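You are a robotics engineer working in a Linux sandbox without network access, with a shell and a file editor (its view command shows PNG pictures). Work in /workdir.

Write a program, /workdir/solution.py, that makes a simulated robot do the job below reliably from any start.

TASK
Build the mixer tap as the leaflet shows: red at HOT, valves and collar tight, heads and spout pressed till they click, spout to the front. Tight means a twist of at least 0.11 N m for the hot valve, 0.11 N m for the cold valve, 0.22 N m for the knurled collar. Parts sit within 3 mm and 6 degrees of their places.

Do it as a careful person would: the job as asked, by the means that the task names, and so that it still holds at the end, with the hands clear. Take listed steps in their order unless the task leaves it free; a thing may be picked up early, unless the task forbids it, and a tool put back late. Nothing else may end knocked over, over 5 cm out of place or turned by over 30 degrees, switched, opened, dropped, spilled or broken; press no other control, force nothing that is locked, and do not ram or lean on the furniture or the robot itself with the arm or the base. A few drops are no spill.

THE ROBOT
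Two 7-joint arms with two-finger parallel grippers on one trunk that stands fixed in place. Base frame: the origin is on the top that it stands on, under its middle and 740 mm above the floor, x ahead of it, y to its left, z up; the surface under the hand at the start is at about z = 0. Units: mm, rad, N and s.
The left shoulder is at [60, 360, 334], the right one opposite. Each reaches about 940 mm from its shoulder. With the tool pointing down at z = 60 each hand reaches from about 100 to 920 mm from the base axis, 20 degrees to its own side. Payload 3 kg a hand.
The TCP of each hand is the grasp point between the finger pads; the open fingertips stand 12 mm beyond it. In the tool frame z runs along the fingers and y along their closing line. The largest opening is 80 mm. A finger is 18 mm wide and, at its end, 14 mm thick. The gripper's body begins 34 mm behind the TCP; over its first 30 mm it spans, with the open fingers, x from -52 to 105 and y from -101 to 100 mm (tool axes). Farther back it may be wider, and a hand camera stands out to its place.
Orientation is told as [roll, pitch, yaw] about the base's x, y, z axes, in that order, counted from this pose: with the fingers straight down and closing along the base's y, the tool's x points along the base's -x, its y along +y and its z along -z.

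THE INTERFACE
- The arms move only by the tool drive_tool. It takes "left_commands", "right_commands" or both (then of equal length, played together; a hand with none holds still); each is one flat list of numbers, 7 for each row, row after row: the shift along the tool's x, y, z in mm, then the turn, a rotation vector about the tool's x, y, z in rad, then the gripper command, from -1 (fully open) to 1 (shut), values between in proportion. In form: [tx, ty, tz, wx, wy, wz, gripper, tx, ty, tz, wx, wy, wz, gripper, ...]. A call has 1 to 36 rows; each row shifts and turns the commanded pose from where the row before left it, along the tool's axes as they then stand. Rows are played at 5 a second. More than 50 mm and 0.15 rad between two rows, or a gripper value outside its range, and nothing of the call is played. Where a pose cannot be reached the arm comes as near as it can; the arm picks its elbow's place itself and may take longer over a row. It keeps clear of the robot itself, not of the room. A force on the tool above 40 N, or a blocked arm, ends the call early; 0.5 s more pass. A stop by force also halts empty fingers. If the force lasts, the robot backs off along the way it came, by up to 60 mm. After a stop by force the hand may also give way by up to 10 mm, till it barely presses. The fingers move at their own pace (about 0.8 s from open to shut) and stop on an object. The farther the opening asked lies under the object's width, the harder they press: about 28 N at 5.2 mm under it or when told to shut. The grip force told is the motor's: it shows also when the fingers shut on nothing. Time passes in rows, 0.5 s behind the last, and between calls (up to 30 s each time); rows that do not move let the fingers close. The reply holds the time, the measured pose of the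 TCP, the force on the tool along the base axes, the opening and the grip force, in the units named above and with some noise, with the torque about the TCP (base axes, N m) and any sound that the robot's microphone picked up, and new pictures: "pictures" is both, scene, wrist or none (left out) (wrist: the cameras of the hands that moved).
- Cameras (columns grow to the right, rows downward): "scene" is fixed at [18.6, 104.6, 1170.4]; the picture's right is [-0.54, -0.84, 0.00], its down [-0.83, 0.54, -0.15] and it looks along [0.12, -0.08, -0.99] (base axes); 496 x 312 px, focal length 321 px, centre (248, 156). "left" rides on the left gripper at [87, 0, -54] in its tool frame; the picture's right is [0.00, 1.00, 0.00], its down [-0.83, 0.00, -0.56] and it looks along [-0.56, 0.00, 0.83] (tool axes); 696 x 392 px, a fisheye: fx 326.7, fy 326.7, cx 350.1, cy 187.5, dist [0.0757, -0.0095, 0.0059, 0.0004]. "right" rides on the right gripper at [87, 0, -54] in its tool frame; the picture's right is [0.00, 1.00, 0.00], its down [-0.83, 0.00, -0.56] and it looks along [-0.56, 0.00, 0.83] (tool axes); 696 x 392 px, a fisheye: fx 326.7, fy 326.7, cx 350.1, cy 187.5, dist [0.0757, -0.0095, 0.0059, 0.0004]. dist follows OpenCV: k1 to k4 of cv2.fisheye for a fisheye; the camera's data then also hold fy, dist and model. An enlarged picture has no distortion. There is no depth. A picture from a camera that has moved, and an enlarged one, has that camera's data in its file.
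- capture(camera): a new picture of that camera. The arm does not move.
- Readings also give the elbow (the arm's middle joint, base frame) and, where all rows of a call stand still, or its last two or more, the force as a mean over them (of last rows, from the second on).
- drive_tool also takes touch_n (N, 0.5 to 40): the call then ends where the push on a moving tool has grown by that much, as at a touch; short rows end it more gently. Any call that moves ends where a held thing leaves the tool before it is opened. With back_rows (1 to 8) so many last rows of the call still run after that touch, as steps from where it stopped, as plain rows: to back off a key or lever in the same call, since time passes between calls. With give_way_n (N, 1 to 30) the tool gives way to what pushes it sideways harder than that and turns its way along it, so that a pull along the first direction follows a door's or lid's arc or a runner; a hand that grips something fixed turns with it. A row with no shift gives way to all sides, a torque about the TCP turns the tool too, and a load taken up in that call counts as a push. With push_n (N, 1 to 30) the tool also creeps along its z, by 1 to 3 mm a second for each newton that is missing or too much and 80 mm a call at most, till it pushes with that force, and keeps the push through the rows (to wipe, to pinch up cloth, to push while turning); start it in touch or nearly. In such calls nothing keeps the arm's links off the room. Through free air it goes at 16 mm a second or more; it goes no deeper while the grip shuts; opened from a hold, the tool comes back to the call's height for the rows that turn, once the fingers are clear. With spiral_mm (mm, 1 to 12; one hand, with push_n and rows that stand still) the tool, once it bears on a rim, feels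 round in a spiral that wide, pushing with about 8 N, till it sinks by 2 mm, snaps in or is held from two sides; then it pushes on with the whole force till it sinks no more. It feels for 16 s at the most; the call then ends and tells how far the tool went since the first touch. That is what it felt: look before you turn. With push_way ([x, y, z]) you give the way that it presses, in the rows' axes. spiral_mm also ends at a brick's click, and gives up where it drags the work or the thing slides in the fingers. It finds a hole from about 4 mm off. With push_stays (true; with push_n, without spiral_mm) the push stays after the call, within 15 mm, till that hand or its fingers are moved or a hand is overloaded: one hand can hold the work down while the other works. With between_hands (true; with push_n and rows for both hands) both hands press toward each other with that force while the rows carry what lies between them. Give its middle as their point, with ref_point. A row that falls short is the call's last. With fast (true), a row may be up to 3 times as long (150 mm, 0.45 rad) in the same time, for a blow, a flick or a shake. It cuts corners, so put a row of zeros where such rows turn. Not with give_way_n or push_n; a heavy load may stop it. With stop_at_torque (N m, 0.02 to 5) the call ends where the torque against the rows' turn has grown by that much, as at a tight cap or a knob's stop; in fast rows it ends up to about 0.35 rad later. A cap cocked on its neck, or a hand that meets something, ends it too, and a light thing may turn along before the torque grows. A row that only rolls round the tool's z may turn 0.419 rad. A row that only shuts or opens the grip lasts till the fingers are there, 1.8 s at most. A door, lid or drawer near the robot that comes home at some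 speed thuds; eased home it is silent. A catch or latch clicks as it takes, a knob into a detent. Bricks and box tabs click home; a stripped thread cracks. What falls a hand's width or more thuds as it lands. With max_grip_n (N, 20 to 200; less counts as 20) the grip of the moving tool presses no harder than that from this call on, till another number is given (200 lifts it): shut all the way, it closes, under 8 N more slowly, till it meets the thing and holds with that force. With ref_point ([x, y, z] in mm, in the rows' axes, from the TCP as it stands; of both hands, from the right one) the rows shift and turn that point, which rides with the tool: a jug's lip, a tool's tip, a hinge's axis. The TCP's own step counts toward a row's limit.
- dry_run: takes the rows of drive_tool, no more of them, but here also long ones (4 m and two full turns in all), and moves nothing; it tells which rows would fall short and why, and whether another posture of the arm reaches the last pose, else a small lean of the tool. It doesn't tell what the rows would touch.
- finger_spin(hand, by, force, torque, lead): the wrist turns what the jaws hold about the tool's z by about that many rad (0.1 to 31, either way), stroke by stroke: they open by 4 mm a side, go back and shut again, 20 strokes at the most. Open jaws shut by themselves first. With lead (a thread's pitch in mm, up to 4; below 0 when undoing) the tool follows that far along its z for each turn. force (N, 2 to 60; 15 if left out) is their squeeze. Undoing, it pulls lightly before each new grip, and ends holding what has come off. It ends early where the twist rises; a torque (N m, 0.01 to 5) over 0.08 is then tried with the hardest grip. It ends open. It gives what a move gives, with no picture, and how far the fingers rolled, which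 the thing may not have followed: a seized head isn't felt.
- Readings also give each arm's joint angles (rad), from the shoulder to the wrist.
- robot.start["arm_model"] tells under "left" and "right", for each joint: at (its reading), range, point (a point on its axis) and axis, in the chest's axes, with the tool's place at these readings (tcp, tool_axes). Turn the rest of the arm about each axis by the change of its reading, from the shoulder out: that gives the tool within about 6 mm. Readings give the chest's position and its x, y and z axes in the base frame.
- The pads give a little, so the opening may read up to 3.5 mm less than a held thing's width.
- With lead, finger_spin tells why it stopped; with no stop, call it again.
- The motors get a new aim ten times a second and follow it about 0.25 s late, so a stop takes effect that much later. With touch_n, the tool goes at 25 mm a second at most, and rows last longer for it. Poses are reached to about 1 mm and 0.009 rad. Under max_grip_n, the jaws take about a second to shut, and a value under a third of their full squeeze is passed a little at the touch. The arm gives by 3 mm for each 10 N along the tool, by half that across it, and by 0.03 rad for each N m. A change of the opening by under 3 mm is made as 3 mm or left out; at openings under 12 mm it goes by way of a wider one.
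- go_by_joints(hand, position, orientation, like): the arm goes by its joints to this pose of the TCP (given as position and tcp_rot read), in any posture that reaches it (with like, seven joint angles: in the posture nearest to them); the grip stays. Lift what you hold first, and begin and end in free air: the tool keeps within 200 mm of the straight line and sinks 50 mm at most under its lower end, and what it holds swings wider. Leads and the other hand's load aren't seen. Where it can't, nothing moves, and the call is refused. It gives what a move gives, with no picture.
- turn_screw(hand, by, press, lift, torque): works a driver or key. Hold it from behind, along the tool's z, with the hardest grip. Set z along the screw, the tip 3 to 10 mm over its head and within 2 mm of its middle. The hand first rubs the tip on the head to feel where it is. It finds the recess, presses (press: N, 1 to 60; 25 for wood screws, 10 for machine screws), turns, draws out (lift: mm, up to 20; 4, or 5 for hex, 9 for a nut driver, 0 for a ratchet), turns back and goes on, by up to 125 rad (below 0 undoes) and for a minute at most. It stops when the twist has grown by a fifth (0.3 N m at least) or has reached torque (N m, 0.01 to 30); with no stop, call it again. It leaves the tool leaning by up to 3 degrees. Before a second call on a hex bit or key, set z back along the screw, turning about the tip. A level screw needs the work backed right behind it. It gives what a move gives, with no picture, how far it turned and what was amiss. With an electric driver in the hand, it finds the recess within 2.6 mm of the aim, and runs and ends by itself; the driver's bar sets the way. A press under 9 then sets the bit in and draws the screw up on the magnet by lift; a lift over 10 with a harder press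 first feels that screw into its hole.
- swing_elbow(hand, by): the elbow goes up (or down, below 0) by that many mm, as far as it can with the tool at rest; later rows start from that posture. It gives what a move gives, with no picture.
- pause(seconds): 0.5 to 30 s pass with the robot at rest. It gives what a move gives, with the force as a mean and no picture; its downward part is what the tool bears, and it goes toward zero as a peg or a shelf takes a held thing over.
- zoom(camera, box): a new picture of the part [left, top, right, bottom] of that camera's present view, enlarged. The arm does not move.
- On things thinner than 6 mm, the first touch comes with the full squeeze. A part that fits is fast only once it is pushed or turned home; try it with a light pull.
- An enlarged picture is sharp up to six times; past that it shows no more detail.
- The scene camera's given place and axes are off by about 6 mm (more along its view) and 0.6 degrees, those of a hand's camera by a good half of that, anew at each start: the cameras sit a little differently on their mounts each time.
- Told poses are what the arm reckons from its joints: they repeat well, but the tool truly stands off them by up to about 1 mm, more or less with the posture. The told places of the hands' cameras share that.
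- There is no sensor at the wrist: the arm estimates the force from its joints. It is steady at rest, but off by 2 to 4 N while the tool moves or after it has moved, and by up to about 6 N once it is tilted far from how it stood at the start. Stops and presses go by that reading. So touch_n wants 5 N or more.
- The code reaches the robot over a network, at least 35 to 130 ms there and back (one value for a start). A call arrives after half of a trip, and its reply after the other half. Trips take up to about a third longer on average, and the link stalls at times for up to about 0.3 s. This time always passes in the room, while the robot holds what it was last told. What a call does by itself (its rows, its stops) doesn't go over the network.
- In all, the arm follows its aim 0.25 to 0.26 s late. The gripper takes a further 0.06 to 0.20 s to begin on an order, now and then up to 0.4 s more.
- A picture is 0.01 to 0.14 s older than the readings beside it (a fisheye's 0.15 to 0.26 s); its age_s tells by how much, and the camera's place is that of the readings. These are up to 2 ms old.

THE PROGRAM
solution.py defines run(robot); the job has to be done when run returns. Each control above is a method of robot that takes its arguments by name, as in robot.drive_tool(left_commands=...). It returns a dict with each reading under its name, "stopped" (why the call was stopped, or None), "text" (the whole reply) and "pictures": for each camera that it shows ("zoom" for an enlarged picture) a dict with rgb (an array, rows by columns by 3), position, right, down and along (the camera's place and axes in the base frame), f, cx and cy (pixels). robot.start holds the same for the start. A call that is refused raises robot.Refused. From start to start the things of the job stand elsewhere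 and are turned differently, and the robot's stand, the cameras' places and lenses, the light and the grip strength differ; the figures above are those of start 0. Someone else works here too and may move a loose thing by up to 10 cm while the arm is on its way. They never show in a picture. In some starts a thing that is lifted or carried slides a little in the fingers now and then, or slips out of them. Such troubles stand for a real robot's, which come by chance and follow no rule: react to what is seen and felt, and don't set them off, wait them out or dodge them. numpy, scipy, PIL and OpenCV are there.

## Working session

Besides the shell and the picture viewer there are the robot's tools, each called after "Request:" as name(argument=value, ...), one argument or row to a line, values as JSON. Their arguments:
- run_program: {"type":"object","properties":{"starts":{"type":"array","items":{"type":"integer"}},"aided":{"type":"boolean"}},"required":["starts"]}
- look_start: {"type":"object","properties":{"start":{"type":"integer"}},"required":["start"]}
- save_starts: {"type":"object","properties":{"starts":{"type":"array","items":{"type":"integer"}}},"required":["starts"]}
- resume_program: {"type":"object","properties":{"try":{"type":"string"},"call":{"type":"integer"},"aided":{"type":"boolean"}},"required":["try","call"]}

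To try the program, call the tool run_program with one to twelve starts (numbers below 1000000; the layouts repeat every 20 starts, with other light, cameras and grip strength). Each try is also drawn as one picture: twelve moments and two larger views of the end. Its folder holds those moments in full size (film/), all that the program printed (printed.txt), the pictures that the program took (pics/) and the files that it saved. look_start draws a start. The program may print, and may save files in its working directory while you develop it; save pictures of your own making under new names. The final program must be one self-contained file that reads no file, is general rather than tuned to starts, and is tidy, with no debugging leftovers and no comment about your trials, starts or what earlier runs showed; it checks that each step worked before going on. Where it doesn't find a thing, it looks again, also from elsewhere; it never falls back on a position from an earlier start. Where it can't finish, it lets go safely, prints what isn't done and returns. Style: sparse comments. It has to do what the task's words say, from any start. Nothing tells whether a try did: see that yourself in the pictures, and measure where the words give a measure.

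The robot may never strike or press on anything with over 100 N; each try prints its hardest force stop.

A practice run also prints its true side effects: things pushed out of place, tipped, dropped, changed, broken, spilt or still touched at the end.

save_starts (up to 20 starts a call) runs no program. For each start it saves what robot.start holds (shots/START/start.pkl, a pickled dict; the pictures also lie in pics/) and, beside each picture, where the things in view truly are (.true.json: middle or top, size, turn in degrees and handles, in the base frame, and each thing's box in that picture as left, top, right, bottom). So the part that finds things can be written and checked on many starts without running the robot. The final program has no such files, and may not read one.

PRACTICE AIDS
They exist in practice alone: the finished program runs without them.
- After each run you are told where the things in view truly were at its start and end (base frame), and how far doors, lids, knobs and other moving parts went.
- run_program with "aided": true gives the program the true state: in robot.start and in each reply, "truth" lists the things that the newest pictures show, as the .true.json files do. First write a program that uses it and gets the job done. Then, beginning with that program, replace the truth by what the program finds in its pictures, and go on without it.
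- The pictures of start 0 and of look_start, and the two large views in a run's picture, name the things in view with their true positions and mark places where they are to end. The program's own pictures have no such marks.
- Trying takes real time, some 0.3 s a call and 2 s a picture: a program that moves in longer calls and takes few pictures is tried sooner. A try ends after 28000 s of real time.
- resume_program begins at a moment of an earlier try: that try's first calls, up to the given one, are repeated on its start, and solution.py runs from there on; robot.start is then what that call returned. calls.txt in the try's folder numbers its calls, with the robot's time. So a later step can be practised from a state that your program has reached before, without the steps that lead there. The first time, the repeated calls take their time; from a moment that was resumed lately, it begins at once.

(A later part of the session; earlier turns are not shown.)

```bash
cd /workdir; cat src/d_arm.py src/e_plan.py
```

```text
# ---------------------------------------------------------------- moving

class Setback(Exception):
    """A step did not work; it may be tried again."""


class Missing(Setback):
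    """A part has to be looked for again."""


class Lost(Exception):
    """A part is nowhere to be seen."""


def required(result, complaint):
    if result is None:
        raise Setback(complaint)
    return result


class Arm:
    """One arm with its gripper and camera. Both arms share the newest readings."""

    def __init__(self, robot, side, readings):
        self.robot, self.side, self.readings = robot, side, readings
        self.lens = robot.start['pictures'][side]
        self.mount, self.mount_axes = MOUNT, MOUNT_AXES
        self.asked_opening = self.opening
        self.load, self.way_out, self.clicked = None, None, False

    def read(self, name):
        return np.array(self.readings[f'{self.side}_{name}'], float)

    p = property(lambda self: self.read('position'))
    R = property(lambda self: Rotation.from_euler('xyz', self.read('tcp_rot')).as_matrix() @ TOOL_DOWN)
    q = property(lambda self: self.read('joint angles'))
    opening = property(lambda self: float(self.read('grip_width')))

    def tool(self):
        balls = hand_balls(max(self.opening, self.asked_opening))
        return balls if self.load is None else np.vstack([balls, self.load.balls()])

    def call(self, control, **arguments):
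        reply = getattr(self.robot, control)(**arguments)
        self.readings.update(reply)
        self.clicked |= any(line.startswith('heard') and ('snap' in line or 'click' in line) for line in reply['text'].split('\n'))
        if self.load is not None and self.opening < self.load.width - 5:
            load, self.load = self.load, None
            load.part.foot = self.p + self.R @ load.foot
            raise Missing(f'the {load.part.name} slipped out of the fingers')
        return reply

    def drive(self, rows, **options):
        grip = float(np.clip(1 - self.asked_opening / 40, -1, 1))
        commands = [float(v) for row in rows for v in (*row, grip)]
        return self.call('drive_tool', **{self.side + '_commands': commands}, **options)

    def rows_to(self, p, R, step):
        twist = Rotation.from_matrix(self.R.T @ R).as_rotvec()
        shift = p - self.p
        n = int(np.clip(np.ceil(max(np.linalg.norm(shift) / step, np.linalg.norm(twist) / 0.12)), 1, 34))
        return [[*(shift / n @ self.R @ rotation(twist * i / n)), *(twist / n)] for i in range(n)]

    def line(self, p, R, step=20., rest=0, **options):
        return self.drive(self.rows_to(p, R, step) + [[0] * 6] * rest, **options)

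    def reach(self, p, R, step=20., **options):
        """A straight move that has to arrive."""
        reply = self.line(p, R, step, **options)
        if reply['stopped']:
            self.rest(1.)
        if reply['stopped'] or np.linalg.norm(self.p - p) > 5:
            raise Setback(f'the {self.side} hand was held up')

    def withdraw(self):
        if self.way_out is not None:
            self.line(self.way_out, self.R, step=8)
            self.way_out = None

    def settle(self, p, R):
        for _ in range(4):
            if np.linalg.norm((self.p - p) * [1, 1, 0.3]) < 0.5 and Rotation.from_matrix(self.R.T @ R).magnitude() < 0.01:
                break
            self.drive(0.55 * np.array(self.rows_to(p, R, 20.)))

    def in_reach(self, points, R):
        steps = np.diff([self.p, *points], axis=0) @ R
        commands = [float(v) for step in steps for v in (*step, 0, 0, 0, np.clip(1 - self.asked_opening / 40, -1, 1))]
        return 'fall short' not in self.robot.dry_run(**{self.side + '_commands': commands})['text']

    def jump(self, q):
        _, _, p, R = forward(self.side, q)
        try:
            reply = self.call('go_by_joints', hand=self.side, position=p.tolist(), like=q.tolist(),
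                              orientation=Rotation.from_matrix(R @ TOOL_DOWN).as_euler('xyz').tolist())
        except self.robot.Refused:
            if abs(q - self.q).max() > 0.45:
                raise
            reply = self.line(p, R, step=10, touch_n=15)
        if reply['stopped']:
            self.rest(1.)
            raise Setback(f'the {self.side} arm was stopped on its way')

    def roll(self, angle, sink=0., **options):
        n = int(abs(angle) / 0.11) + 1
        return self.drive([[0, 0, sink / n, 0, 0, angle / n]] * n, **options)

    def roll_to(self, R):
        self.roll(Rotation.from_matrix(self.R.T @ R).as_rotvec()[2])

    def rest(self, seconds=0.5):
        return self.call('pause', seconds=seconds)

    def set_opening(self, width):
        self.asked_opening = width
        return self.drive([[0] * 6] * 2)

    def camera(self, picture):
        return View(picture, self.p + self.R @ self.mount, self.R @ self.mount_axes)

    def picture(self):
        self.rest()
        return self.camera(self.robot.capture(camera=self.side)['pictures'][self.side])

    def enlarged(self, box):
        return self.robot.zoom(camera=self.side, box=[int(v) for v in box])['pictures']['zoom']

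    def close_up(self, point, half):
        """An enlarged picture of at least `half` mm around a point."""
        self.rest()
        whole = self.camera(self.lens)
        px = int(np.clip(half * whole.scale(point), 58, whole.size[1] // 2))
        middle = np.clip(whole.project(point), px, whole.size - px).astype(int)
        return self.camera(self.enlarged([*(middle - px), *(middle + px)]))

    def view_of(self, part, foot, axes):
        if part.height > 100:
            return self.picture()
        return self.close_up(foot + axes[:, 2] * part.height / 2, 40)

    def push_down(self, force, **options):
        return self.drive([[0] * 6] * 10, push_n=force, push_way=(-UP @ self.R).tolist(), **options)

    def calibrate(self):
        self.set_opening(80)
        lens = View(self.lens, MOUNT, MOUNT_AXES)
        columns = lens.project([[5, -50, -4], [5, 50, -4]])[:, 0].astype(int)
        pictures = [self.enlarged([u - 66, lens.size[1] - 132, u + 66, lens.size[1]]) for u in columns]
        mount, axes, share = fit_mount(pictures, self.opening)
        if share > 0.7:
            self.mount, self.mount_axes = mount, axes
        return share > 0.7


# ---------------------------------------------------------------- planning

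OTHER = {'left': 'right', 'right': 'left'}
PARKED = [np.array([swing, -0.45, 0, 1.45, 0, 2.0, -0.8]) for swing in (0., -0.8, -1.55)]
SWING = np.array([1, 1, 1, 1, 0.7, 0.7, 0.4])
Grips = namedtuple('Grips', 'p R opening penalty')
Stance = namedtuple('Stance', 'merit arm p R opening hover posture parking')


def alike(q, other):
    return abs(q - other).max() < 0.25


class Room:
    """What stands on the bench, and collision-free ways around it."""

    def __init__(self, arms):
        self.arms = arms
        self.solids = {'unseen': [Solid([600, 0, 0], [450, 1000, 280])]}
        self.set_walls(np.array([225., 200., 0.]))
        self.random = np.random.default_rng(0)
        self.failed = []

    def set_walls(self, tap):
        """The back wall, its shelf and the side wall, which stand fixed around the tap."""
        self.solids['walls'] = [Solid(at_height(tap, 0) + centre, half) for centre, half in (
            ([745, 0, 500], [200, 2000, 1500]), ([520, 0, 1240], [200, 2000, 500]), ([0, -1090, 500], [2000, 200, 1500]))]

    def thing_gap(self, balls, skip=()):
        flat = balls.reshape(-1, 4)
        low, high = (flat[:, :3] - flat[:, 3:]).min(0) - 60, (flat[:, :3] + flat[:, 3:]).max(0) + 60
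        near = [s for name, solids in self.solids.items() if name not in skip for s in solids
                if (s.centre + s.extent > low).all() and (s.centre - s.extent < high).all()]
        return solid_gap(balls, near)

    def link_gap(self, arm):
        return self.thing_gap(np.vstack(arm_balls(arm.side, arm.q, arm.tool())[3:7]))

    def gaps(self, side, q, tool, skip=(), others=None):
        """Free room of postures: toward the things, and toward the robot for each posture of the other arm."""
        balls = arm_balls(side, q, tool)
        outer, moving = np.concatenate(balls[3:7], -2), np.concatenate(balls[1:], -2)
        things = np.minimum(self.thing_gap(balls[7], skip), self.thing_gap(outer) - 15)
        things = np.minimum(things, (outer[..., 2] - outer[..., 3]).min(-1) - 15)
        own = np.minimum.reduce([solid_gap(moving, MAST), solid_gap(np.concatenate(balls[5:], -2), PLINTHS),
                                 ball_gap(np.concatenate(balls[5:], -2), np.concatenate(balls[:2], -2)),
                                 ball_gap(np.concatenate(balls[6:], -2), balls[2]),
                                 ball_gap(balls[7], balls[5][..., :5, :]) + 8]) - 2
        other = self.arms[OTHER[side]]
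        between = [0.7 * (ball_gap(moving, np.vstack(arm_balls(other.side, o, other.tool()))) - 26)
                   for o in ([other.q] if others is None else others)]
        return things, np.minimum(own, between)

    def chain(self, side, points, R, tool, skip=(), roll_room=0.):
        """The best run of neighbouring postures through points: (merit, postures, parking of the other arm)."""
        sets = [postures(side, p, R) for p in points]
        if not all(len(s) for s in sets):
            return None
        run = [sets[0]]
        for s in sets[1:]:
            run.append(s[((run[-1][:, None] - s) ** 2).sum(-1).argmin(1)])
        run = np.stack(run, 1)
        lengths = np.linalg.norm(np.diff(points, axis=0), axis=1)
        swerve = (abs(np.diff(run, axis=1)).max(-1) / (0.15 + lengths / 110)).max(-1, initial=0)
        margin = joint_margin(run).min(1)
        roll = np.minimum(run[..., 6] - JOINT_RANGE[6, 0], JOINT_RANGE[6, 1] - run[..., 6]).min(1)
        elbow = forward(side, run[:, 0])[0][3][:, 2]
        merit = (1.5 * np.sqrt(np.minimum(margin / 0.3, 1)) - 1.5 - np.maximum(swerve - 0.4, 0)
                 - np.maximum(480 - elbow, 0) / 400 - 0.12 * abs(run[:, 0, [2, 4]]).sum(1) - 0.05 * abs(run[:, 0, 6] + 0.8))
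        order = [i for i in np.argsort(-merit) if swerve[i] < 1 and margin[i] > 0.03 and roll[i] > roll_room][:24]
        if not order:
            return None
        other = self.arms[OTHER[side]]
        parkings = [other.q] if self.arms[side].load else [
            q for q in PARKED if self.thing_gap(np.vstack(arm_balls(other.side, q, other.tool())[3:])) > 20]
        things, robot = self.gaps(side, run[order], tool, skip, parkings)
        robot = np.minimum(robot.min(-1), 25)
        things, free = things.min(-1), robot.max(0)
        merit = np.where((things > 1) & (free > 0.5), merit[order] + 0.6 * np.log(np.maximum(free, 0.5) / 25), -np.inf)
        i = merit.argmax()
        if merit[i] == -np.inf:
            return None
        return merit[i], run[order[i]], parkings[np.argmax(robot[:, i] * [1 if alike(q, other.q) else 0.7 for q in parkings])]

    def stance(self, arms, grips, rise, skip=(), sweep=0., watched=None):
        """The best of the arms and grips to work in, coming straight from `rise` away; or None."""
        tools, hovers = hand_balls(grips.opening), grips.p + rise
        hands = np.concatenate([placed(tools, grips.p + share * rise, grips.R) for share in (0, 0.15, 0.4, 0.7, 1)]
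                               + [placed(tools, grips.p, grips.R @ turn(2, sweep * k / 4)) for k in range(-4, 5) if sweep], -2)
        things, robot = self.thing_gap(hands, skip), solid_gap(hands, MAST + PLINTHS + COLUMNS) - 2
        order = np.flatnonzero((things > 1.5) & (robot > 0.5) & ((hands[..., 2] - hands[..., 3]).min(-1) > 0.5))
        merits = 0.5 * np.log(np.minimum(things[order] / 12, 1)) - grips.penalty[order]
        if watched is not None and len(order):
            merits -= 2 * self.hidden_share((hovers + grips.R @ MOUNT)[order], watched, skip)
        hopes = merits + 0.6 * np.log(np.minimum(robot[order] / 25, 1))
        best = None
        for hope, merit, i in sorted(zip(hopes, merits, order), reverse=True)[:150]:
            for arm in arms:
                doubt = sum(failed.arm is arm and np.linalg.norm(failed.p - grips.p[i]) < 15
                            and np.linalg.norm(failed.R - grips.R[i]) < 0.3 for failed in self.failed)
                found = (best is None or hope - doubt > best.merit + 0.1) and self.chain(
                    arm.side, [hovers[i], grips.p[i]], grips.R[i], tools[i], skip, sweep)
                if found and (best is None or merit - doubt + found[0] > best.merit):
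                    best = Stance(merit - doubt + found[0], arm, *(v[i] for v in grips[:3]), hovers[i], found[1][0], found[2])
        return best

    def hidden_share(self, eyes, points, skip):
        lines = points[:, None] + (eyes[:, None] - points)[:, :, None] * np.linspace(0, 1, 30)[:, None] ** 2
        return (self.thing_gap(np.concatenate([lines, 0 * lines[..., :1]], -1), skip) < 0).mean(1)

    def take_up(self, stance):
        other = self.arms[OTHER[stance.arm.side]]
        self.failed.append(stance)
        if not alike(other.q, stance.parking):
            if not any(alike(stance.arm.q, q) for q in PARKED) and any(alike(other.q, q) for q in PARKED):
                self.travel(stance.arm, PARKED[0])
            self.travel(other, stance.parking)
        self.travel(stance.arm, stance.posture)
        self.failed.pop()

    def way(self, arm, goal, margin):
        """Postures that lead to the goal by straight joint moves: the direct way, bent until it keeps clear."""
        tool, ends = arm.tool(), np.array([arm.q, goal])
        _, _, end_points, end_axes = forward(arm.side, ends)

        def free(q):
            things, robot = self.gaps(arm.side, q, tool)
            _, _, p, R = forward(arm.side, q)
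            hand = placed(tool, p, R)
            return np.stack([things, (hand[..., 2] - hand[..., 3]).min(-1), 2 * robot[0], 200 * joint_margin(q), poise(p, R)], -1)

        def poise(p, R):
            """A load is carried level, low and without detours."""
            if arm.load is None:
                return np.full(p.shape[:-1], 100.)
            tilt = np.linalg.norm(R[..., None, 2, :] - end_axes[:, 2], axis=-1).sum(-1) - np.linalg.norm(end_axes[0, 2] - end_axes[1, 2])
            detour = np.linalg.norm(p[..., None, :] - end_points, axis=-1).sum(-1) - np.linalg.norm(end_points[0] - end_points[1])
            return 70 / (1 + 1.3 * tilt + detour / 120)

        def lack(q, share=1.):
            away = abs(q[..., None, :] - ends).max(-1)[..., None]
            wanted = np.minimum(margin, (at_ends + 60 * away).min(-2))
            return np.maximum(np.minimum(wanted, share * wanted) - free(q), 0)

        def clear(a, b, share):
            return not lack(np.linspace(a, b, int(np.linalg.norm((b - a) * SWING) / 0.03) + 2), share).any()

        def corners(x):
            return np.vstack([ends[0], x.reshape(-1, 7), ends[1]])

        def cost(x):
            return np.r_[lack(blend @ corners(x)).ravel(), strides @ corners(x).ravel()]

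        def slopes(x):
            nudged = lack((blend @ corners(x))[:, None] + 1e-3 * np.eye(8, 7, -1))
            rise = np.einsum('njk,nc->nkcj', (nudged[:, 1:] - nudged[:, :1]) / 1e-3, blend)
            return np.vstack([rise.reshape(-1, 42), strides])[:, 7:-7]

        at_ends = free(ends) - 2
        if clear(*ends, 0.8):
            return [goal]
        blend = np.maximum(1 - abs(np.linspace(0, 5, 41)[1:-1, None] - np.arange(6)), 0)
        strides = 12 * np.kron(np.diff(np.eye(6), axis=0), np.diag(SWING))
        direct, arch = np.linspace(*ends, 6)[1:-1], np.array([[0.7], [1], [1], [0.7]])
        for attempt in range(12):
            guess = direct + arch * (attempt % 3 + 1) / 3 * (PARKED[0] - direct) * [attempt % 2, 1, 1, 1, 1, 1, 0]
            guess += arch * self.random.normal(0, 0.05 * attempt, 7)
            path = list(corners(least_squares(cost, guess.ravel(), slopes, ftol=0.01, max_nfev=40).x))
            if all(clear(a, b, 0.5) for a, b in zip(path, path[1:])):
                for i in range(4, 0, -1):
                    if clear(path[i - 1], path[i + 1], 0.8):
                        del path[i]
                return path[1:]
        return None

    def travel(self, arm, goal):
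        for margin, hop in ((40, 1.1), (25, 0.6), (55, 0.4), (14, 0.3)):
            try:
                for q in self.way(arm, goal, margin) or []:
                    for step in np.linspace(arm.q, q, int((abs(q - arm.q) * SWING).max() / hop) + 2)[1:]:
                        arm.jump(step)
            except arm.robot.Refused:
                continue
            _, _, p, R = forward(arm.side, goal)
            if np.linalg.norm(arm.p - p) < 8 and np.linalg.norm(arm.R - R) < 0.1:
                return
        raise Setback(f'no free way for the {arm.side} arm')

    def park(self, arm):
        if not any(alike(arm.q, q) for q in PARKED):
            self.travel(arm, PARKED[0])
```

```bash
cd /workdir; cat src/f_parts.py
```

```text
# ---------------------------------------------------------------- the parts

HOVER = 65.
PLAIN, COLOURED, BRASS = (0, 0), (1, 0), (0, 1)
BODY, FACE, CAP = (0, 1), (0, 2), (1, 1)
DARK, FAINT, LIGHT = 1, 0, -1
ROUND = np.arange(48) * np.pi / 24
NEAR = np.linspace(-1.3, 1.3, 20)
FAR = NEAR + np.pi
SPOUT_PLAY = np.array([5, 5, 5, 0.05, 0.05, 0.05])


def best_fit(fits):
    return max(fits, key=lambda fit: fit[0])


def upright(z=0.):
    return lambda x: (at_height(x, z), np.eye(3))


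def grips_at(spot, yaw, tilt, opening, penalty=0., lean=0., aside=0., ground=0.):
    """Holds with the fingertips just clear of the ground; a positive tilt raises the camera's side."""
    yaw, tilt, opening, penalty, lean, aside = np.broadcast_arrays(np.atleast_1d(yaw), tilt, opening, penalty, lean, aside)
    R = turn(2, yaw) @ TOOL_DOWN @ turn(0, lean) @ turn(1, tilt)
    p = spot + aside[:, None] * R[..., 0]
    lowest = ground + 2 + 9 * abs(R[:, 2, 0]) + (opening / 2 + 14) * abs(R[:, 2, 1]) + 12 * abs(R[:, 2, 2])
    return Grips(p + R[..., 2] * (np.maximum(lowest - p[:, 2], 0) / R[:, 2, 2])[:, None], R, opening, penalty)


def round_marks(eye, rings, sides=()):
    """Edge points, tangents and kinds of a turned thing, as seen from a point in its own axes.

    A ring is (height, radius, kind, arc); its kind tells how the inside looks. A side is (low, high, radius).
    """
    z, radius, kind, angle = np.hstack([np.broadcast_arrays(*ring) for ring in rings] + [
        np.broadcast_arrays(np.linspace(low, high, 10), r, LIGHT, way * np.arccos(min(r / np.hypot(*eye[:2]), 1)))
        for low, high, r in sides for way in (1, -1)])
    angle = angle + np.arctan2(eye[1], eye[0])
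    tangents = heading(angle + np.where(kind == LIGHT, -1, 1) * np.pi / 2)
    tangents[len(z) - 20 * len(sides):] = UP
    return radius[:, None] * heading(angle) + np.outer(z, UP), tangents, kind


class Shape:
    """Something round that is known by its edges."""
    least_contrast, least_score = 0.15, 0.33
    rings = sides = ()

    def __init__(self, *rings):
        self.rings = rings

    def marks(self, eye):
        return round_marks(eye, self.rings, self.sides)

    def image(self, view):
        return view.shades()

    def trace(self, view, pose, guess, spread, search, sure=(DARK,)):
        """Fits the edges of the thing at pose(x) to a picture; gives a score (0 to 1), its foot and its axes.

        Edges of the kinds in `sure` have to show the right way round; the others count either way.
        """
        foot, axes = pose(guess)
        marks = self.marks((view.position - foot) @ axes)
        used = marks[2] != FAINT if LIGHT in sure else view.shows(view.project(foot + marks[0] @ axes.T))
        if np.count_nonzero(marks[2][used] != FAINT) < 15:
            return 0., foot, axes
        points, tangents, kinds = (m[used] for m in marks)
        image, either_way, px = self.image(view), ~np.isin(kinds, sure), view.scale(foot + axes @ points.mean(0))

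        def outline(x):
            foot, axes = pose(x)
            return view.edge(foot + points @ axes.T, tangents @ axes.T)

        x, share = find_outline(image, outline, guess, np.array(spread, float), px, search, either_way)
        uv, normals = outline(x)
        contrast = np.median(rise(image, uv, max(0.8 * px, 1.5) * normals, either_way)[kinds != FAINT])
        return share * np.clip(contrast / (self.least_contrast if sure else Shape.least_contrast), 0, 1) ** 3, *pose(x)


class Seat(Shape):
    """A brass seat on the tap's plate, seen from straight above."""

    def __init__(self, top, radius):
        super().__init__((top, radius, LIGHT, ROUND))
        self.top = top

    def image(self, view):
        return np.minimum(view.tint('brass'), 0.6)


class Part(Shape):
    """A part of the tap. Its foot meets the tap at the height `entry`, is let go at `rest` and ends at `home`."""
    sections = pieces = ()
    width = grip_height = entry = rest = home = twist = target = on_side = None
    clicks = False
    lift, leeway = 18, 7

    def __init__(self, name, seat, colour=None):
        self.name, self.seat, self.colour = name, seat, colour
        self.foot, self.axes, self.ground = None, np.eye(3), 0.
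        self.height = self.sections[-1][1]

    kind = property(lambda self: (type(self), self.colour))
    middle = property(lambda self: self.foot + self.axes[:, 2] * self.height / 2)
    bearing = property(lambda self: np.arctan2(self.axes[1, 2], self.axes[0, 2]))
    stands = property(lambda self: self.axes[2, 2] > 0.8)
    lies = property(lambda self: abs(self.axes[2, 2]) <= 0.8)
    toppled = property(lambda self: self.on_side is not None and not self.stands)

    def solids(self):
        return [Solid(self.foot + self.axes[:, 2] * (low + high) / 2, [radius + 0.5, (high - low) / 2], self.axes, barrel=True)
                for low, high, radius, _ in self.sections]

    def balls(self):
        return np.array([[0, 0, (low + high) / 2, np.hypot(radius, (high - low) / 2)] for low, high, radius, _ in self.sections])

    def foot_at(self, spot, axes):
        """Where its foot is when it touches down with its middle over a spot."""
        rise = np.mean(axes[..., 2, 2])
        depth = max(radius * np.sqrt(abs(1 - rise ** 2)) - (z - self.height / 2) * rise for *ends, radius, _ in self.sections for z in ends)
        return spot + depth * UP - axes[..., 2] * self.height / 2

    def rest_axes(self, axes):
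        """The way of resting on the bench that is nearest to these axes."""
        if abs(axes[2, 2]) > 0.8:
            return turn(1, 0 if axes[2, 2] > 0 else np.pi)
        return turn(2, np.arctan2(axes[1, 2], axes[0, 2])) @ turn(1, np.pi / 2)

    def settled(self, foot, axes):
        rest = self.rest_axes(axes)
        return self.foot_at(at_height(foot + axes[:, 2] * self.height / 2, 0), rest), rest

    def grip_spot(self):
        if self.toppled:
            return self.foot + self.axes[:, 2] * self.height * (0.7 if self.lies else 0.3)
        return self.foot + self.grip_height * UP

    def grips(self):
        """Groups of grips that hold the part alike, the best first. Those of a toppled part allow a quarter turn."""
        if self.toppled:
            return [grips_at(self.grip_spot(), self.bearing + swing if self.lies else ROUND, tilt, self.width + 18, ground=self.ground)
                    for swing, tilt in ((0, 0.85), (np.pi, -0.5))]
        return [grips_at(self.grip_spot(), ROUND, tilt, self.width + 14, 2 * abs(tilt), ground=self.ground) for tilt in (0, 0.3, -0.3, 0.6)]

    def approach(self, R):
        """Where the open hand comes from."""
        return HOVER * unit(UP - R[..., 2])

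    def side_holds(self):
        """Penalty, place along it, turn of the hand and opening of each way to take it when it lies."""
        return [(0, self.height / 2, 0, self.width + 12), (0.3, self.height / 2, np.pi / 2, self.height + 12)]

    def awkward_grips(self, random, count=8000):
        """All sorts of holds, good enough to move the part to a better spot."""
        if not self.lies:
            yaw, tilt, lean, rise = random.uniform([0, -0.7, -1, 0], [2 * np.pi, 0.9, 1, self.leeway], (count, 4)).T
            lean = 0.15 * lean ** 3
            spots = self.grip_spot() + np.outer(rise - self.width / 2 * abs(lean), UP)
            return grips_at(spots, yaw, tilt, self.width + 9 + 20 * abs(lean), abs(tilt) + 5 * abs(lean) + rise / 8, lean, ground=self.ground)
        penalty, along, across, opening = random.choice(np.array(self.side_holds()), count).T
        tilt, skew, aside = random.uniform([-0.6, -1, -6.5], [0.8, 1, 6.5], (count, 3)).T
        skew = np.where(across == 0, 0.4 * skew ** 3, 0.1 * skew)
        yaw = self.bearing + across + skew + np.pi * random.integers(2, size=count)
        return grips_at(self.foot + np.outer(along, self.axes[:, 2]), yaw, tilt, opening + 15 * abs(skew),
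                        penalty + abs(tilt) + 3 * abs(skew) + abs(aside) / 10, aside=aside, ground=self.ground)

    def rests(self, view, pixel):
        """The ways it may rest at a spot of a picture: (pose, guesses, spread) for each."""
        return [(upright(self.ground), [view.on_level(pixel, self.ground + self.height - 2)[:2]], [3, 3])]

    def identify(self, view, pixel):
        return best_fit(self.fit(view, *rest) for rest in self.rests(view, pixel))

    def fit(self, view, pose, guesses, spread):
        return self.trace(view, pose, guesses[0], spread, 7, sure=(DARK, LIGHT))

    def match(self, view, point):
        """Compares its outline near a point, standing on either end or lying any way round, with the picture's edges."""
        px, search = 2.5, 24
        patch = Patch(view, point, 36 + search, px)
        coloured = np.clip(4 * patch.cut(view.tint(self.colour or 'blue')) - 0.9, 0, 1)
        seen = np.dstack([edge_directions(patch.cut(view.shades()), 0.012), coloured])
        fits = []
        for tilt, z, bearing in [(end, self.height / 2, 0) for end in (0, np.pi)] + [(*self.on_side, a) for a in ROUND]:
            axes, middle = turn(2, bearing) @ turn(1, tilt), view.on_level(view.project(point), self.ground + z)
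            drawing = Patch(view, middle, 36, px).drawn(middle - axes[:, 2] * self.height / 2, axes, self.pieces)
            edges, area = edge_directions(drawing, 1.), np.count_nonzero(drawing[..., 1])
            colours = (2 * drawing[..., 0] - (drawing[..., 1] > 0)) / area
            pattern = np.dstack([edges / np.linalg.norm(edges, axis=2).sum(), 0.5 * colours])
            _, score, _, shift = cv2.minMaxLoc(cv2.matchTemplate(seen, np.float32(pattern), cv2.TM_CCORR))
            middle = view.on_level(view.project(point) + (np.array(shift) - search * px) / patch.zoom, self.ground + z)
            fits.append((score - 0.5 * drawing[..., 0].sum() / area, middle - axes[:, 2] * self.height / 2, axes))
        return best_fit(fits)

    def locate(self, view, point):
        """Like identify, for a part that may have toppled."""
        if self.on_side is None:
            return self.identify(view, view.project(point))
        score, foot, axes = self.match(view, point)
        if axes[2, 2] > 0.8:
            return self.identify(view, view.project(foot + (self.height - 2) * UP))
        return score, foot, axes

    def shifted(self, x):
        swing = turn(2, x[2])
        return self.middle + at_height(x, 0) + swing @ (self.foot - self.middle), swing @ self.axes

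    def refit(self, view):
        return self.trace(view, self.shifted, np.zeros(3), [3, 3, 0.1], 7)


class ColouredPart(Part):
    """A part that is found by comparing a drawing of its coloured sections with the picture."""
    least_score = 0.5

    def refit(self, view):
        return self.fit(view, self.shifted, [np.zeros(3)], [3, 3, 0.1])

    def shown(self, axes):
        return self.sections

    def fit(self, view, pose, guesses, spread):
        foot, axes = pose(np.mean(guesses, 0))
        patch = Patch(view, foot + axes[:, 2] * self.height / 2, 40, 3)
        pieces = [(paint, (low, radius), (high, radius)) for low, high, radius, paint in self.shown(axes)]
        tints = patch.cut(np.dstack([view.tint(self.colour), view.tint('brass')]))
        pale = np.clip(np.percentile(tints[..., 0], 98.5) - 0.35, 0.12, 0.42)
        seen = np.clip(4 * (tints - np.float32([pale, 0.62])) + 0.5, 0, 1)
        weights = np.float32([1, 0.3 * any(s[3] == BRASS for s in self.sections)])

        def misses(x, sigma):
            difference = (patch.drawn(*pose(x), pieces) - seen) * weights
            return blur(cv2.resize(difference, (80, 80), interpolation=cv2.INTER_AREA), sigma).ravel()

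        def refined(guess):
            x = np.array(guess, float)
            for sigma in (3.5, 3.5, 2, 2, 1, 1, 0.6, 0.6, 0.6):
                steps = np.diag(spread) * 0.1 * max(sigma, 1)
                slopes = np.stack([misses(x + d, sigma) - misses(x - d, sigma) for d in steps], 1) / (0.2 * max(sigma, 1))
                x -= spread * np.linalg.solve(slopes.T @ slopes + np.eye(len(x)), slopes.T @ misses(x, sigma) + (x - guess) / spread)
            return x

        starts = sorted(guesses, key=lambda x: np.linalg.norm(misses(x, 2)))[:3]
        best = min(map(refined, starts), key=lambda x: np.linalg.norm(misses(x, 0.6)))
        pair = patch.drawn(*pose(best), pieces)[..., 0], seen[..., 0]
        return float(np.minimum(*pair).sum() / (np.maximum(*pair).sum() + 1)), *pose(best)


class Valve(ColouredPart):
    sections = ((0, 10.8, 8.8, COLOURED), (10.8, 18.5, 8.8, BRASS), (18.5, 29.8, 11.5, BRASS), (29.8, 35.5, 9.2, COLOURED),
                (35.5, 58, 4, BRASS))
    width, grip_height, leeway = 24, 32, 4
    entry, rest, home, twist = 102, 90, 84, 0.4
    target = Shape((100.6, 9.8, DARK, ROUND))

    def marks(self, eye):
        rings = [(0.2, 8.8, LIGHT, NEAR if eye[2] > 0 else FAR), (10.8, 8.9, LIGHT, NEAR), (35.6, 9.2, LIGHT, FAR if eye[2] > 36 else NEAR)]
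        return round_marks(eye, rings + [(29.8, 9.2, LIGHT, NEAR)] * bool(eye[2] > 30), [(1, 8, 8.9), (30, 34, 9.2)])

    def image(self, view):
        return view.tint(self.colour)

    def shown(self, axes):
        return self.sections[2:] if axes[2, 2] > 0.8 else self.sections

    def grips(self):
        if self.stands:
            return super().grips()
        return [grips_at(self.foot + 26.5 * self.axes[:, 2], self.bearing, tilt, 38, 0.75 - tilt, ground=self.ground) for tilt in (0.75, 0.6)]

    def side_holds(self):
        return [(0, 24, 0, 33), (0.2, 5, 0, 26), (0.3, 16, 0, 33), (0.3, 32, 0, 33), (0.5, 29, np.pi / 2, 67), (1.2, 49, 0, 18)]

    def lying(self, x):
        return at_height(x, self.ground + 11.3) - 20 * heading(x[2]), turn(2, x[2]) @ turn(1, np.pi / 2)

    def rests(self, view, pixel):
        spot = view.on_level(pixel, self.ground + 14)
        return [(upright(self.ground + 4), [view.on_level(pixel, self.ground + 40)[:2]], [3, 3]),
                (self.lying, [at_height(spot + along * heading(a), a) for a in ROUND[::2] for along in (-14, 0, 14)], [3, 3, 0.2])]


class Head(ColouredPart):
    sections = ((0, 21.5, 20.6, PLAIN), (21.5, 26.3, 20.6, COLOURED), (26.3, 29.5, 15, COLOURED), (29.5, 32, 7, COLOURED))
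    pieces = ((BODY, (0, 17), (6, 20.8), (21.5, 20.8)), (CAP, (21.5, 20.6), (26.5, 20.6), (30.5, 15), (32, 7)),
              (FACE, (0, 17)), (BODY, (0, 5.3)))
    on_side = np.pi / 2, 21
    rings = ((21.6, 21, LIGHT, NEAR), (26.8, 20.6, FAINT, NEAR), (0, 17.5, FAINT, NEAR), (27.2, 20, LIGHT, FAR))
    width, grip_height = 42, 19
    entry, rest, home, clicks = 142, 126.3, 126.3, True


class Shroud(Part):
    sections = ((0, 5, 22.3, PLAIN), (5, 43, 20, PLAIN))
    pieces = ((BODY, (0, 22.3), (3, 22.3), (6.5, 19.4)), (BODY, (6.5, 19.4), (33, 19), (40, 16), (43, 11)),
              (FACE, (0, 22.3)), (BODY, (0, 15.5)), (FACE, (43, 6.8)))
    on_side = np.pi / 2, 20
    rings = ((43.4, 6.82, DARK, ROUND), (0.5, 22.3, FAINT, NEAR))
    least_contrast = 0.6
    width, grip_height = 40, 38
    entry, rest, home = 142, 82, 82


class Bush(Part):
    sections = ((0, 22, 12.7, PLAIN), (22, 25, 15.65, PLAIN))
    pieces = ((BODY, (0, 12.7), (22, 12.7)), (FACE, (22, 15.65), (25, 15.65)), (FACE, (0, 11.05)), (BODY, (25, 11.05)))
    on_side = 1.45, 14
    rings = ((25, 11.05, DARK, ROUND), (25, 15.65, LIGHT, ROUND), (0.6, 12.7, FAINT, NEAR))
    width, grip_height, leeway = 31, 29, 3
    entry, rest, home = 112, 97, 90
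    target = Shape((112, 14, DARK, ROUND), (112, 15, LIGHT, FAR))


class Collar(Part):
    sections = ((0, 20, 21.5, PLAIN),)
    pieces = ((BODY, (0, 21.3), (18, 21.3), (20, 19.1)), (FACE, (0, 21.3)), (BODY, (0, 17)), (FACE, (20, 19.1)), (BODY, (20, 12)))
    on_side = np.pi / 2, 21
    rings = ((20.3, 12., DARK, ROUND), (20.3, 19.1, LIGHT, ROUND))
    width, grip_height = 43, 19
    entry, rest, home, twist = 115, 105.3, 99.1, 0.5
    target = Shape((115, 11.05, DARK, ROUND), (115, 15.65, LIGHT, ROUND))


class Spout(Part):
    """Its own x axis points to the outlet."""
    sections = ((0, 39, 10, PLAIN), (39, 48, 14, PLAIN), (48, 154, 11, PLAIN))
    rings = ((45.4, 13.8, LIGHT, ROUND), (48.3, 10.9, DARK, ROUND))
    width, grip_height, lift = 22, 146, 45
    entry, rest, home, clicks = 119, 81, 81, True

    @staticmethod
    def bend(angles):
        return np.stack([60 - 60 * np.cos(angles), 0 * angles, 154 + 60 * np.sin(angles)], -1)

    def line(self):
        return np.vstack([np.outer(np.arange(54, 154, 5), UP), self.bend(np.linspace(0, np.pi, 38)), [[120, 0, 149], [120, 0, 144]]])

    def balls(self):
        centres = np.vstack([np.outer([10, 25, 42], UP), self.line()[::3], [[120, 0, 132]]])
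        return np.column_stack([centres, np.full(len(centres), 13.)])

    def solids(self):
        corners = np.vstack([[0, 0, 10], self.bend(np.linspace(0, np.pi, 7)), [120, 0, 130]]) @ self.axes.T + self.foot
        return [rod(a, b, 14) for a, b in zip(corners, corners[1:])]

    def grips(self):
        if self.stands:
            ways = [(np.pi + swing, 0.7, penalty) for swing, penalty in ((1.05, 0), (-1.05, 0), (0.6, 0.4), (-0.6, 0.4), (0, 0.9))]
        else:
            ways = [(side * swing, tilt, swing - 1.5) for swing in (np.pi / 2, 2.1) for tilt in (-0.9, 1.15, 1.4) for side in (1, -1)]
        holds = [grips_at(self.grip_height * UP, yaw, tilt, 44, penalty) for yaw, tilt, penalty in ways]
        return [hold._replace(p=self.foot + (hold.p - 5 * self.lies * hold.R[..., 2]) @ self.axes.T, R=self.axes @ hold.R) for hold in holds]

    def awkward_grips(self, random, count=8000):
        line = self.foot + self.line() @ self.axes.T
        along = unit(np.gradient(line, axis=0))
        i, tilt = random.integers(8, 36, size=count), random.uniform(-0.4, 0.7, count)
        yaw = np.arctan2(along[i, 1], along[i, 0]) + np.pi * random.integers(2, size=count)
        return grips_at(line[i], yaw, tilt, 40, abs(i - 19) / 15 + abs(tilt) + 3 * abs(along[i, 2]))

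    def approach(self, R):
        return R[..., 2] * [-170, -170, -60] if self.stands else super().approach(R)

    def rest_axes(self, axes):
        return turn(2, np.arctan2(axes[1, 0], axes[0, 0])) @ turn(0, np.copysign(np.pi / 2, axes[2, 1]))

    def marks(self, eye):
        centres = self.line()
        along, sight = unit(np.gradient(centres, axis=0)), eye - centres
        across = np.cross(along, sight)
        near = np.minimum(10.8 / np.linalg.norm(across, axis=1, keepdims=True), 1)
        toward, aside = 10.8 * near * unit(np.cross(across, along)), 10.8 * np.sqrt(1 - near ** 2) * unit(across)
        tube = np.vstack([centres + toward + aside, centres + toward - aside]), np.vstack([along, along]), np.zeros(2 * len(centres))
        marks = [np.concatenate(pair) for pair in zip(tube, super().marks(eye))]
        sight, offsets = unit(eye - marks[0])[:, None], centres - marks[0][:, None]
        beside = offsets - sight * np.maximum((offsets * sight).sum(-1, keepdims=True), 0)
        return [m[np.linalg.norm(beside, axis=-1).min(1) > 10.6] for m in marks]

    def refit(self, view):
        def pose(x):
            return self.foot + at_height(x, 0), rotation(x[2:]) @ self.axes

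        if self.stands:
            return self.trace(view, pose, np.zeros(5), [3, 3, 0.005, 0.005, 0.01], 8)
        return self.fit_views([view], SPOUT_PLAY / 2)

    def fit_views(self, views, spread):
        def pose(x):
            return self.middle + x[:3] + rotation(x[3:]) @ (self.foot - self.middle), rotation(x[3:]) @ self.axes

        def outline(x):
            foot, axes = pose(x)
            return [view.edge(foot + points @ axes.T, tangents @ axes.T) for view, (points, tangents, _) in zip(views, marks)]

        marks = [self.marks((view.position - self.foot) @ self.axes) for view in views]
        x, share = fit_outline([np.nan_to_num(view.shades()) for view in views], outline, np.zeros(6), spread, (8, 6, 4, 3), True)
        return share, *pose(x)


class Load:
    """A part in the fingers; foot and axes are in the tool frame."""

    def __init__(self, part, p, R):
        self.part, self.width, self.origin = part, 0., None
        self.foot, self.axes = (part.foot - p) @ R, R.T @ part.axes

    def balls(self):
        return placed(self.part.balls(), self.foot, self.axes)

    def tool_pose(self, foot, axes):
        R = axes @ self.axes.T
        return foot - R @ self.foot, R

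    def grips(self, foot, axes, opening):
        return Grips(*self.tool_pose(foot, axes), np.full(len(axes), opening), np.zeros(len(axes)))

    def centre(self):
        """Closing fingers push the part to their middle."""
        self.foot[1] -= (self.foot + self.axes[:, 2] * self.part.height / 2)[1]

    def look(self, arm):
        """How the part sits in the fingers, as the camera sees it: a score, its foot and its axes."""
        def pose(x):
            swing = turn(1, x[3]) @ turn(0, x[4]) @ rotation(x[5] * self.axes[:, 2])
            return arm.p + arm.R @ (swing @ self.foot + x[:3]), arm.R @ swing @ self.axes

        view = arm.view_of(self.part, *pose(np.zeros(6)))
        score, foot, axes = self.part.trace(view, pose, np.zeros(6), [2, 0.5, 2, 0.1, 0.01, 0.01], 6, ())
        return score, (foot - arm.p) @ arm.R, arm.R.T @ axes
```

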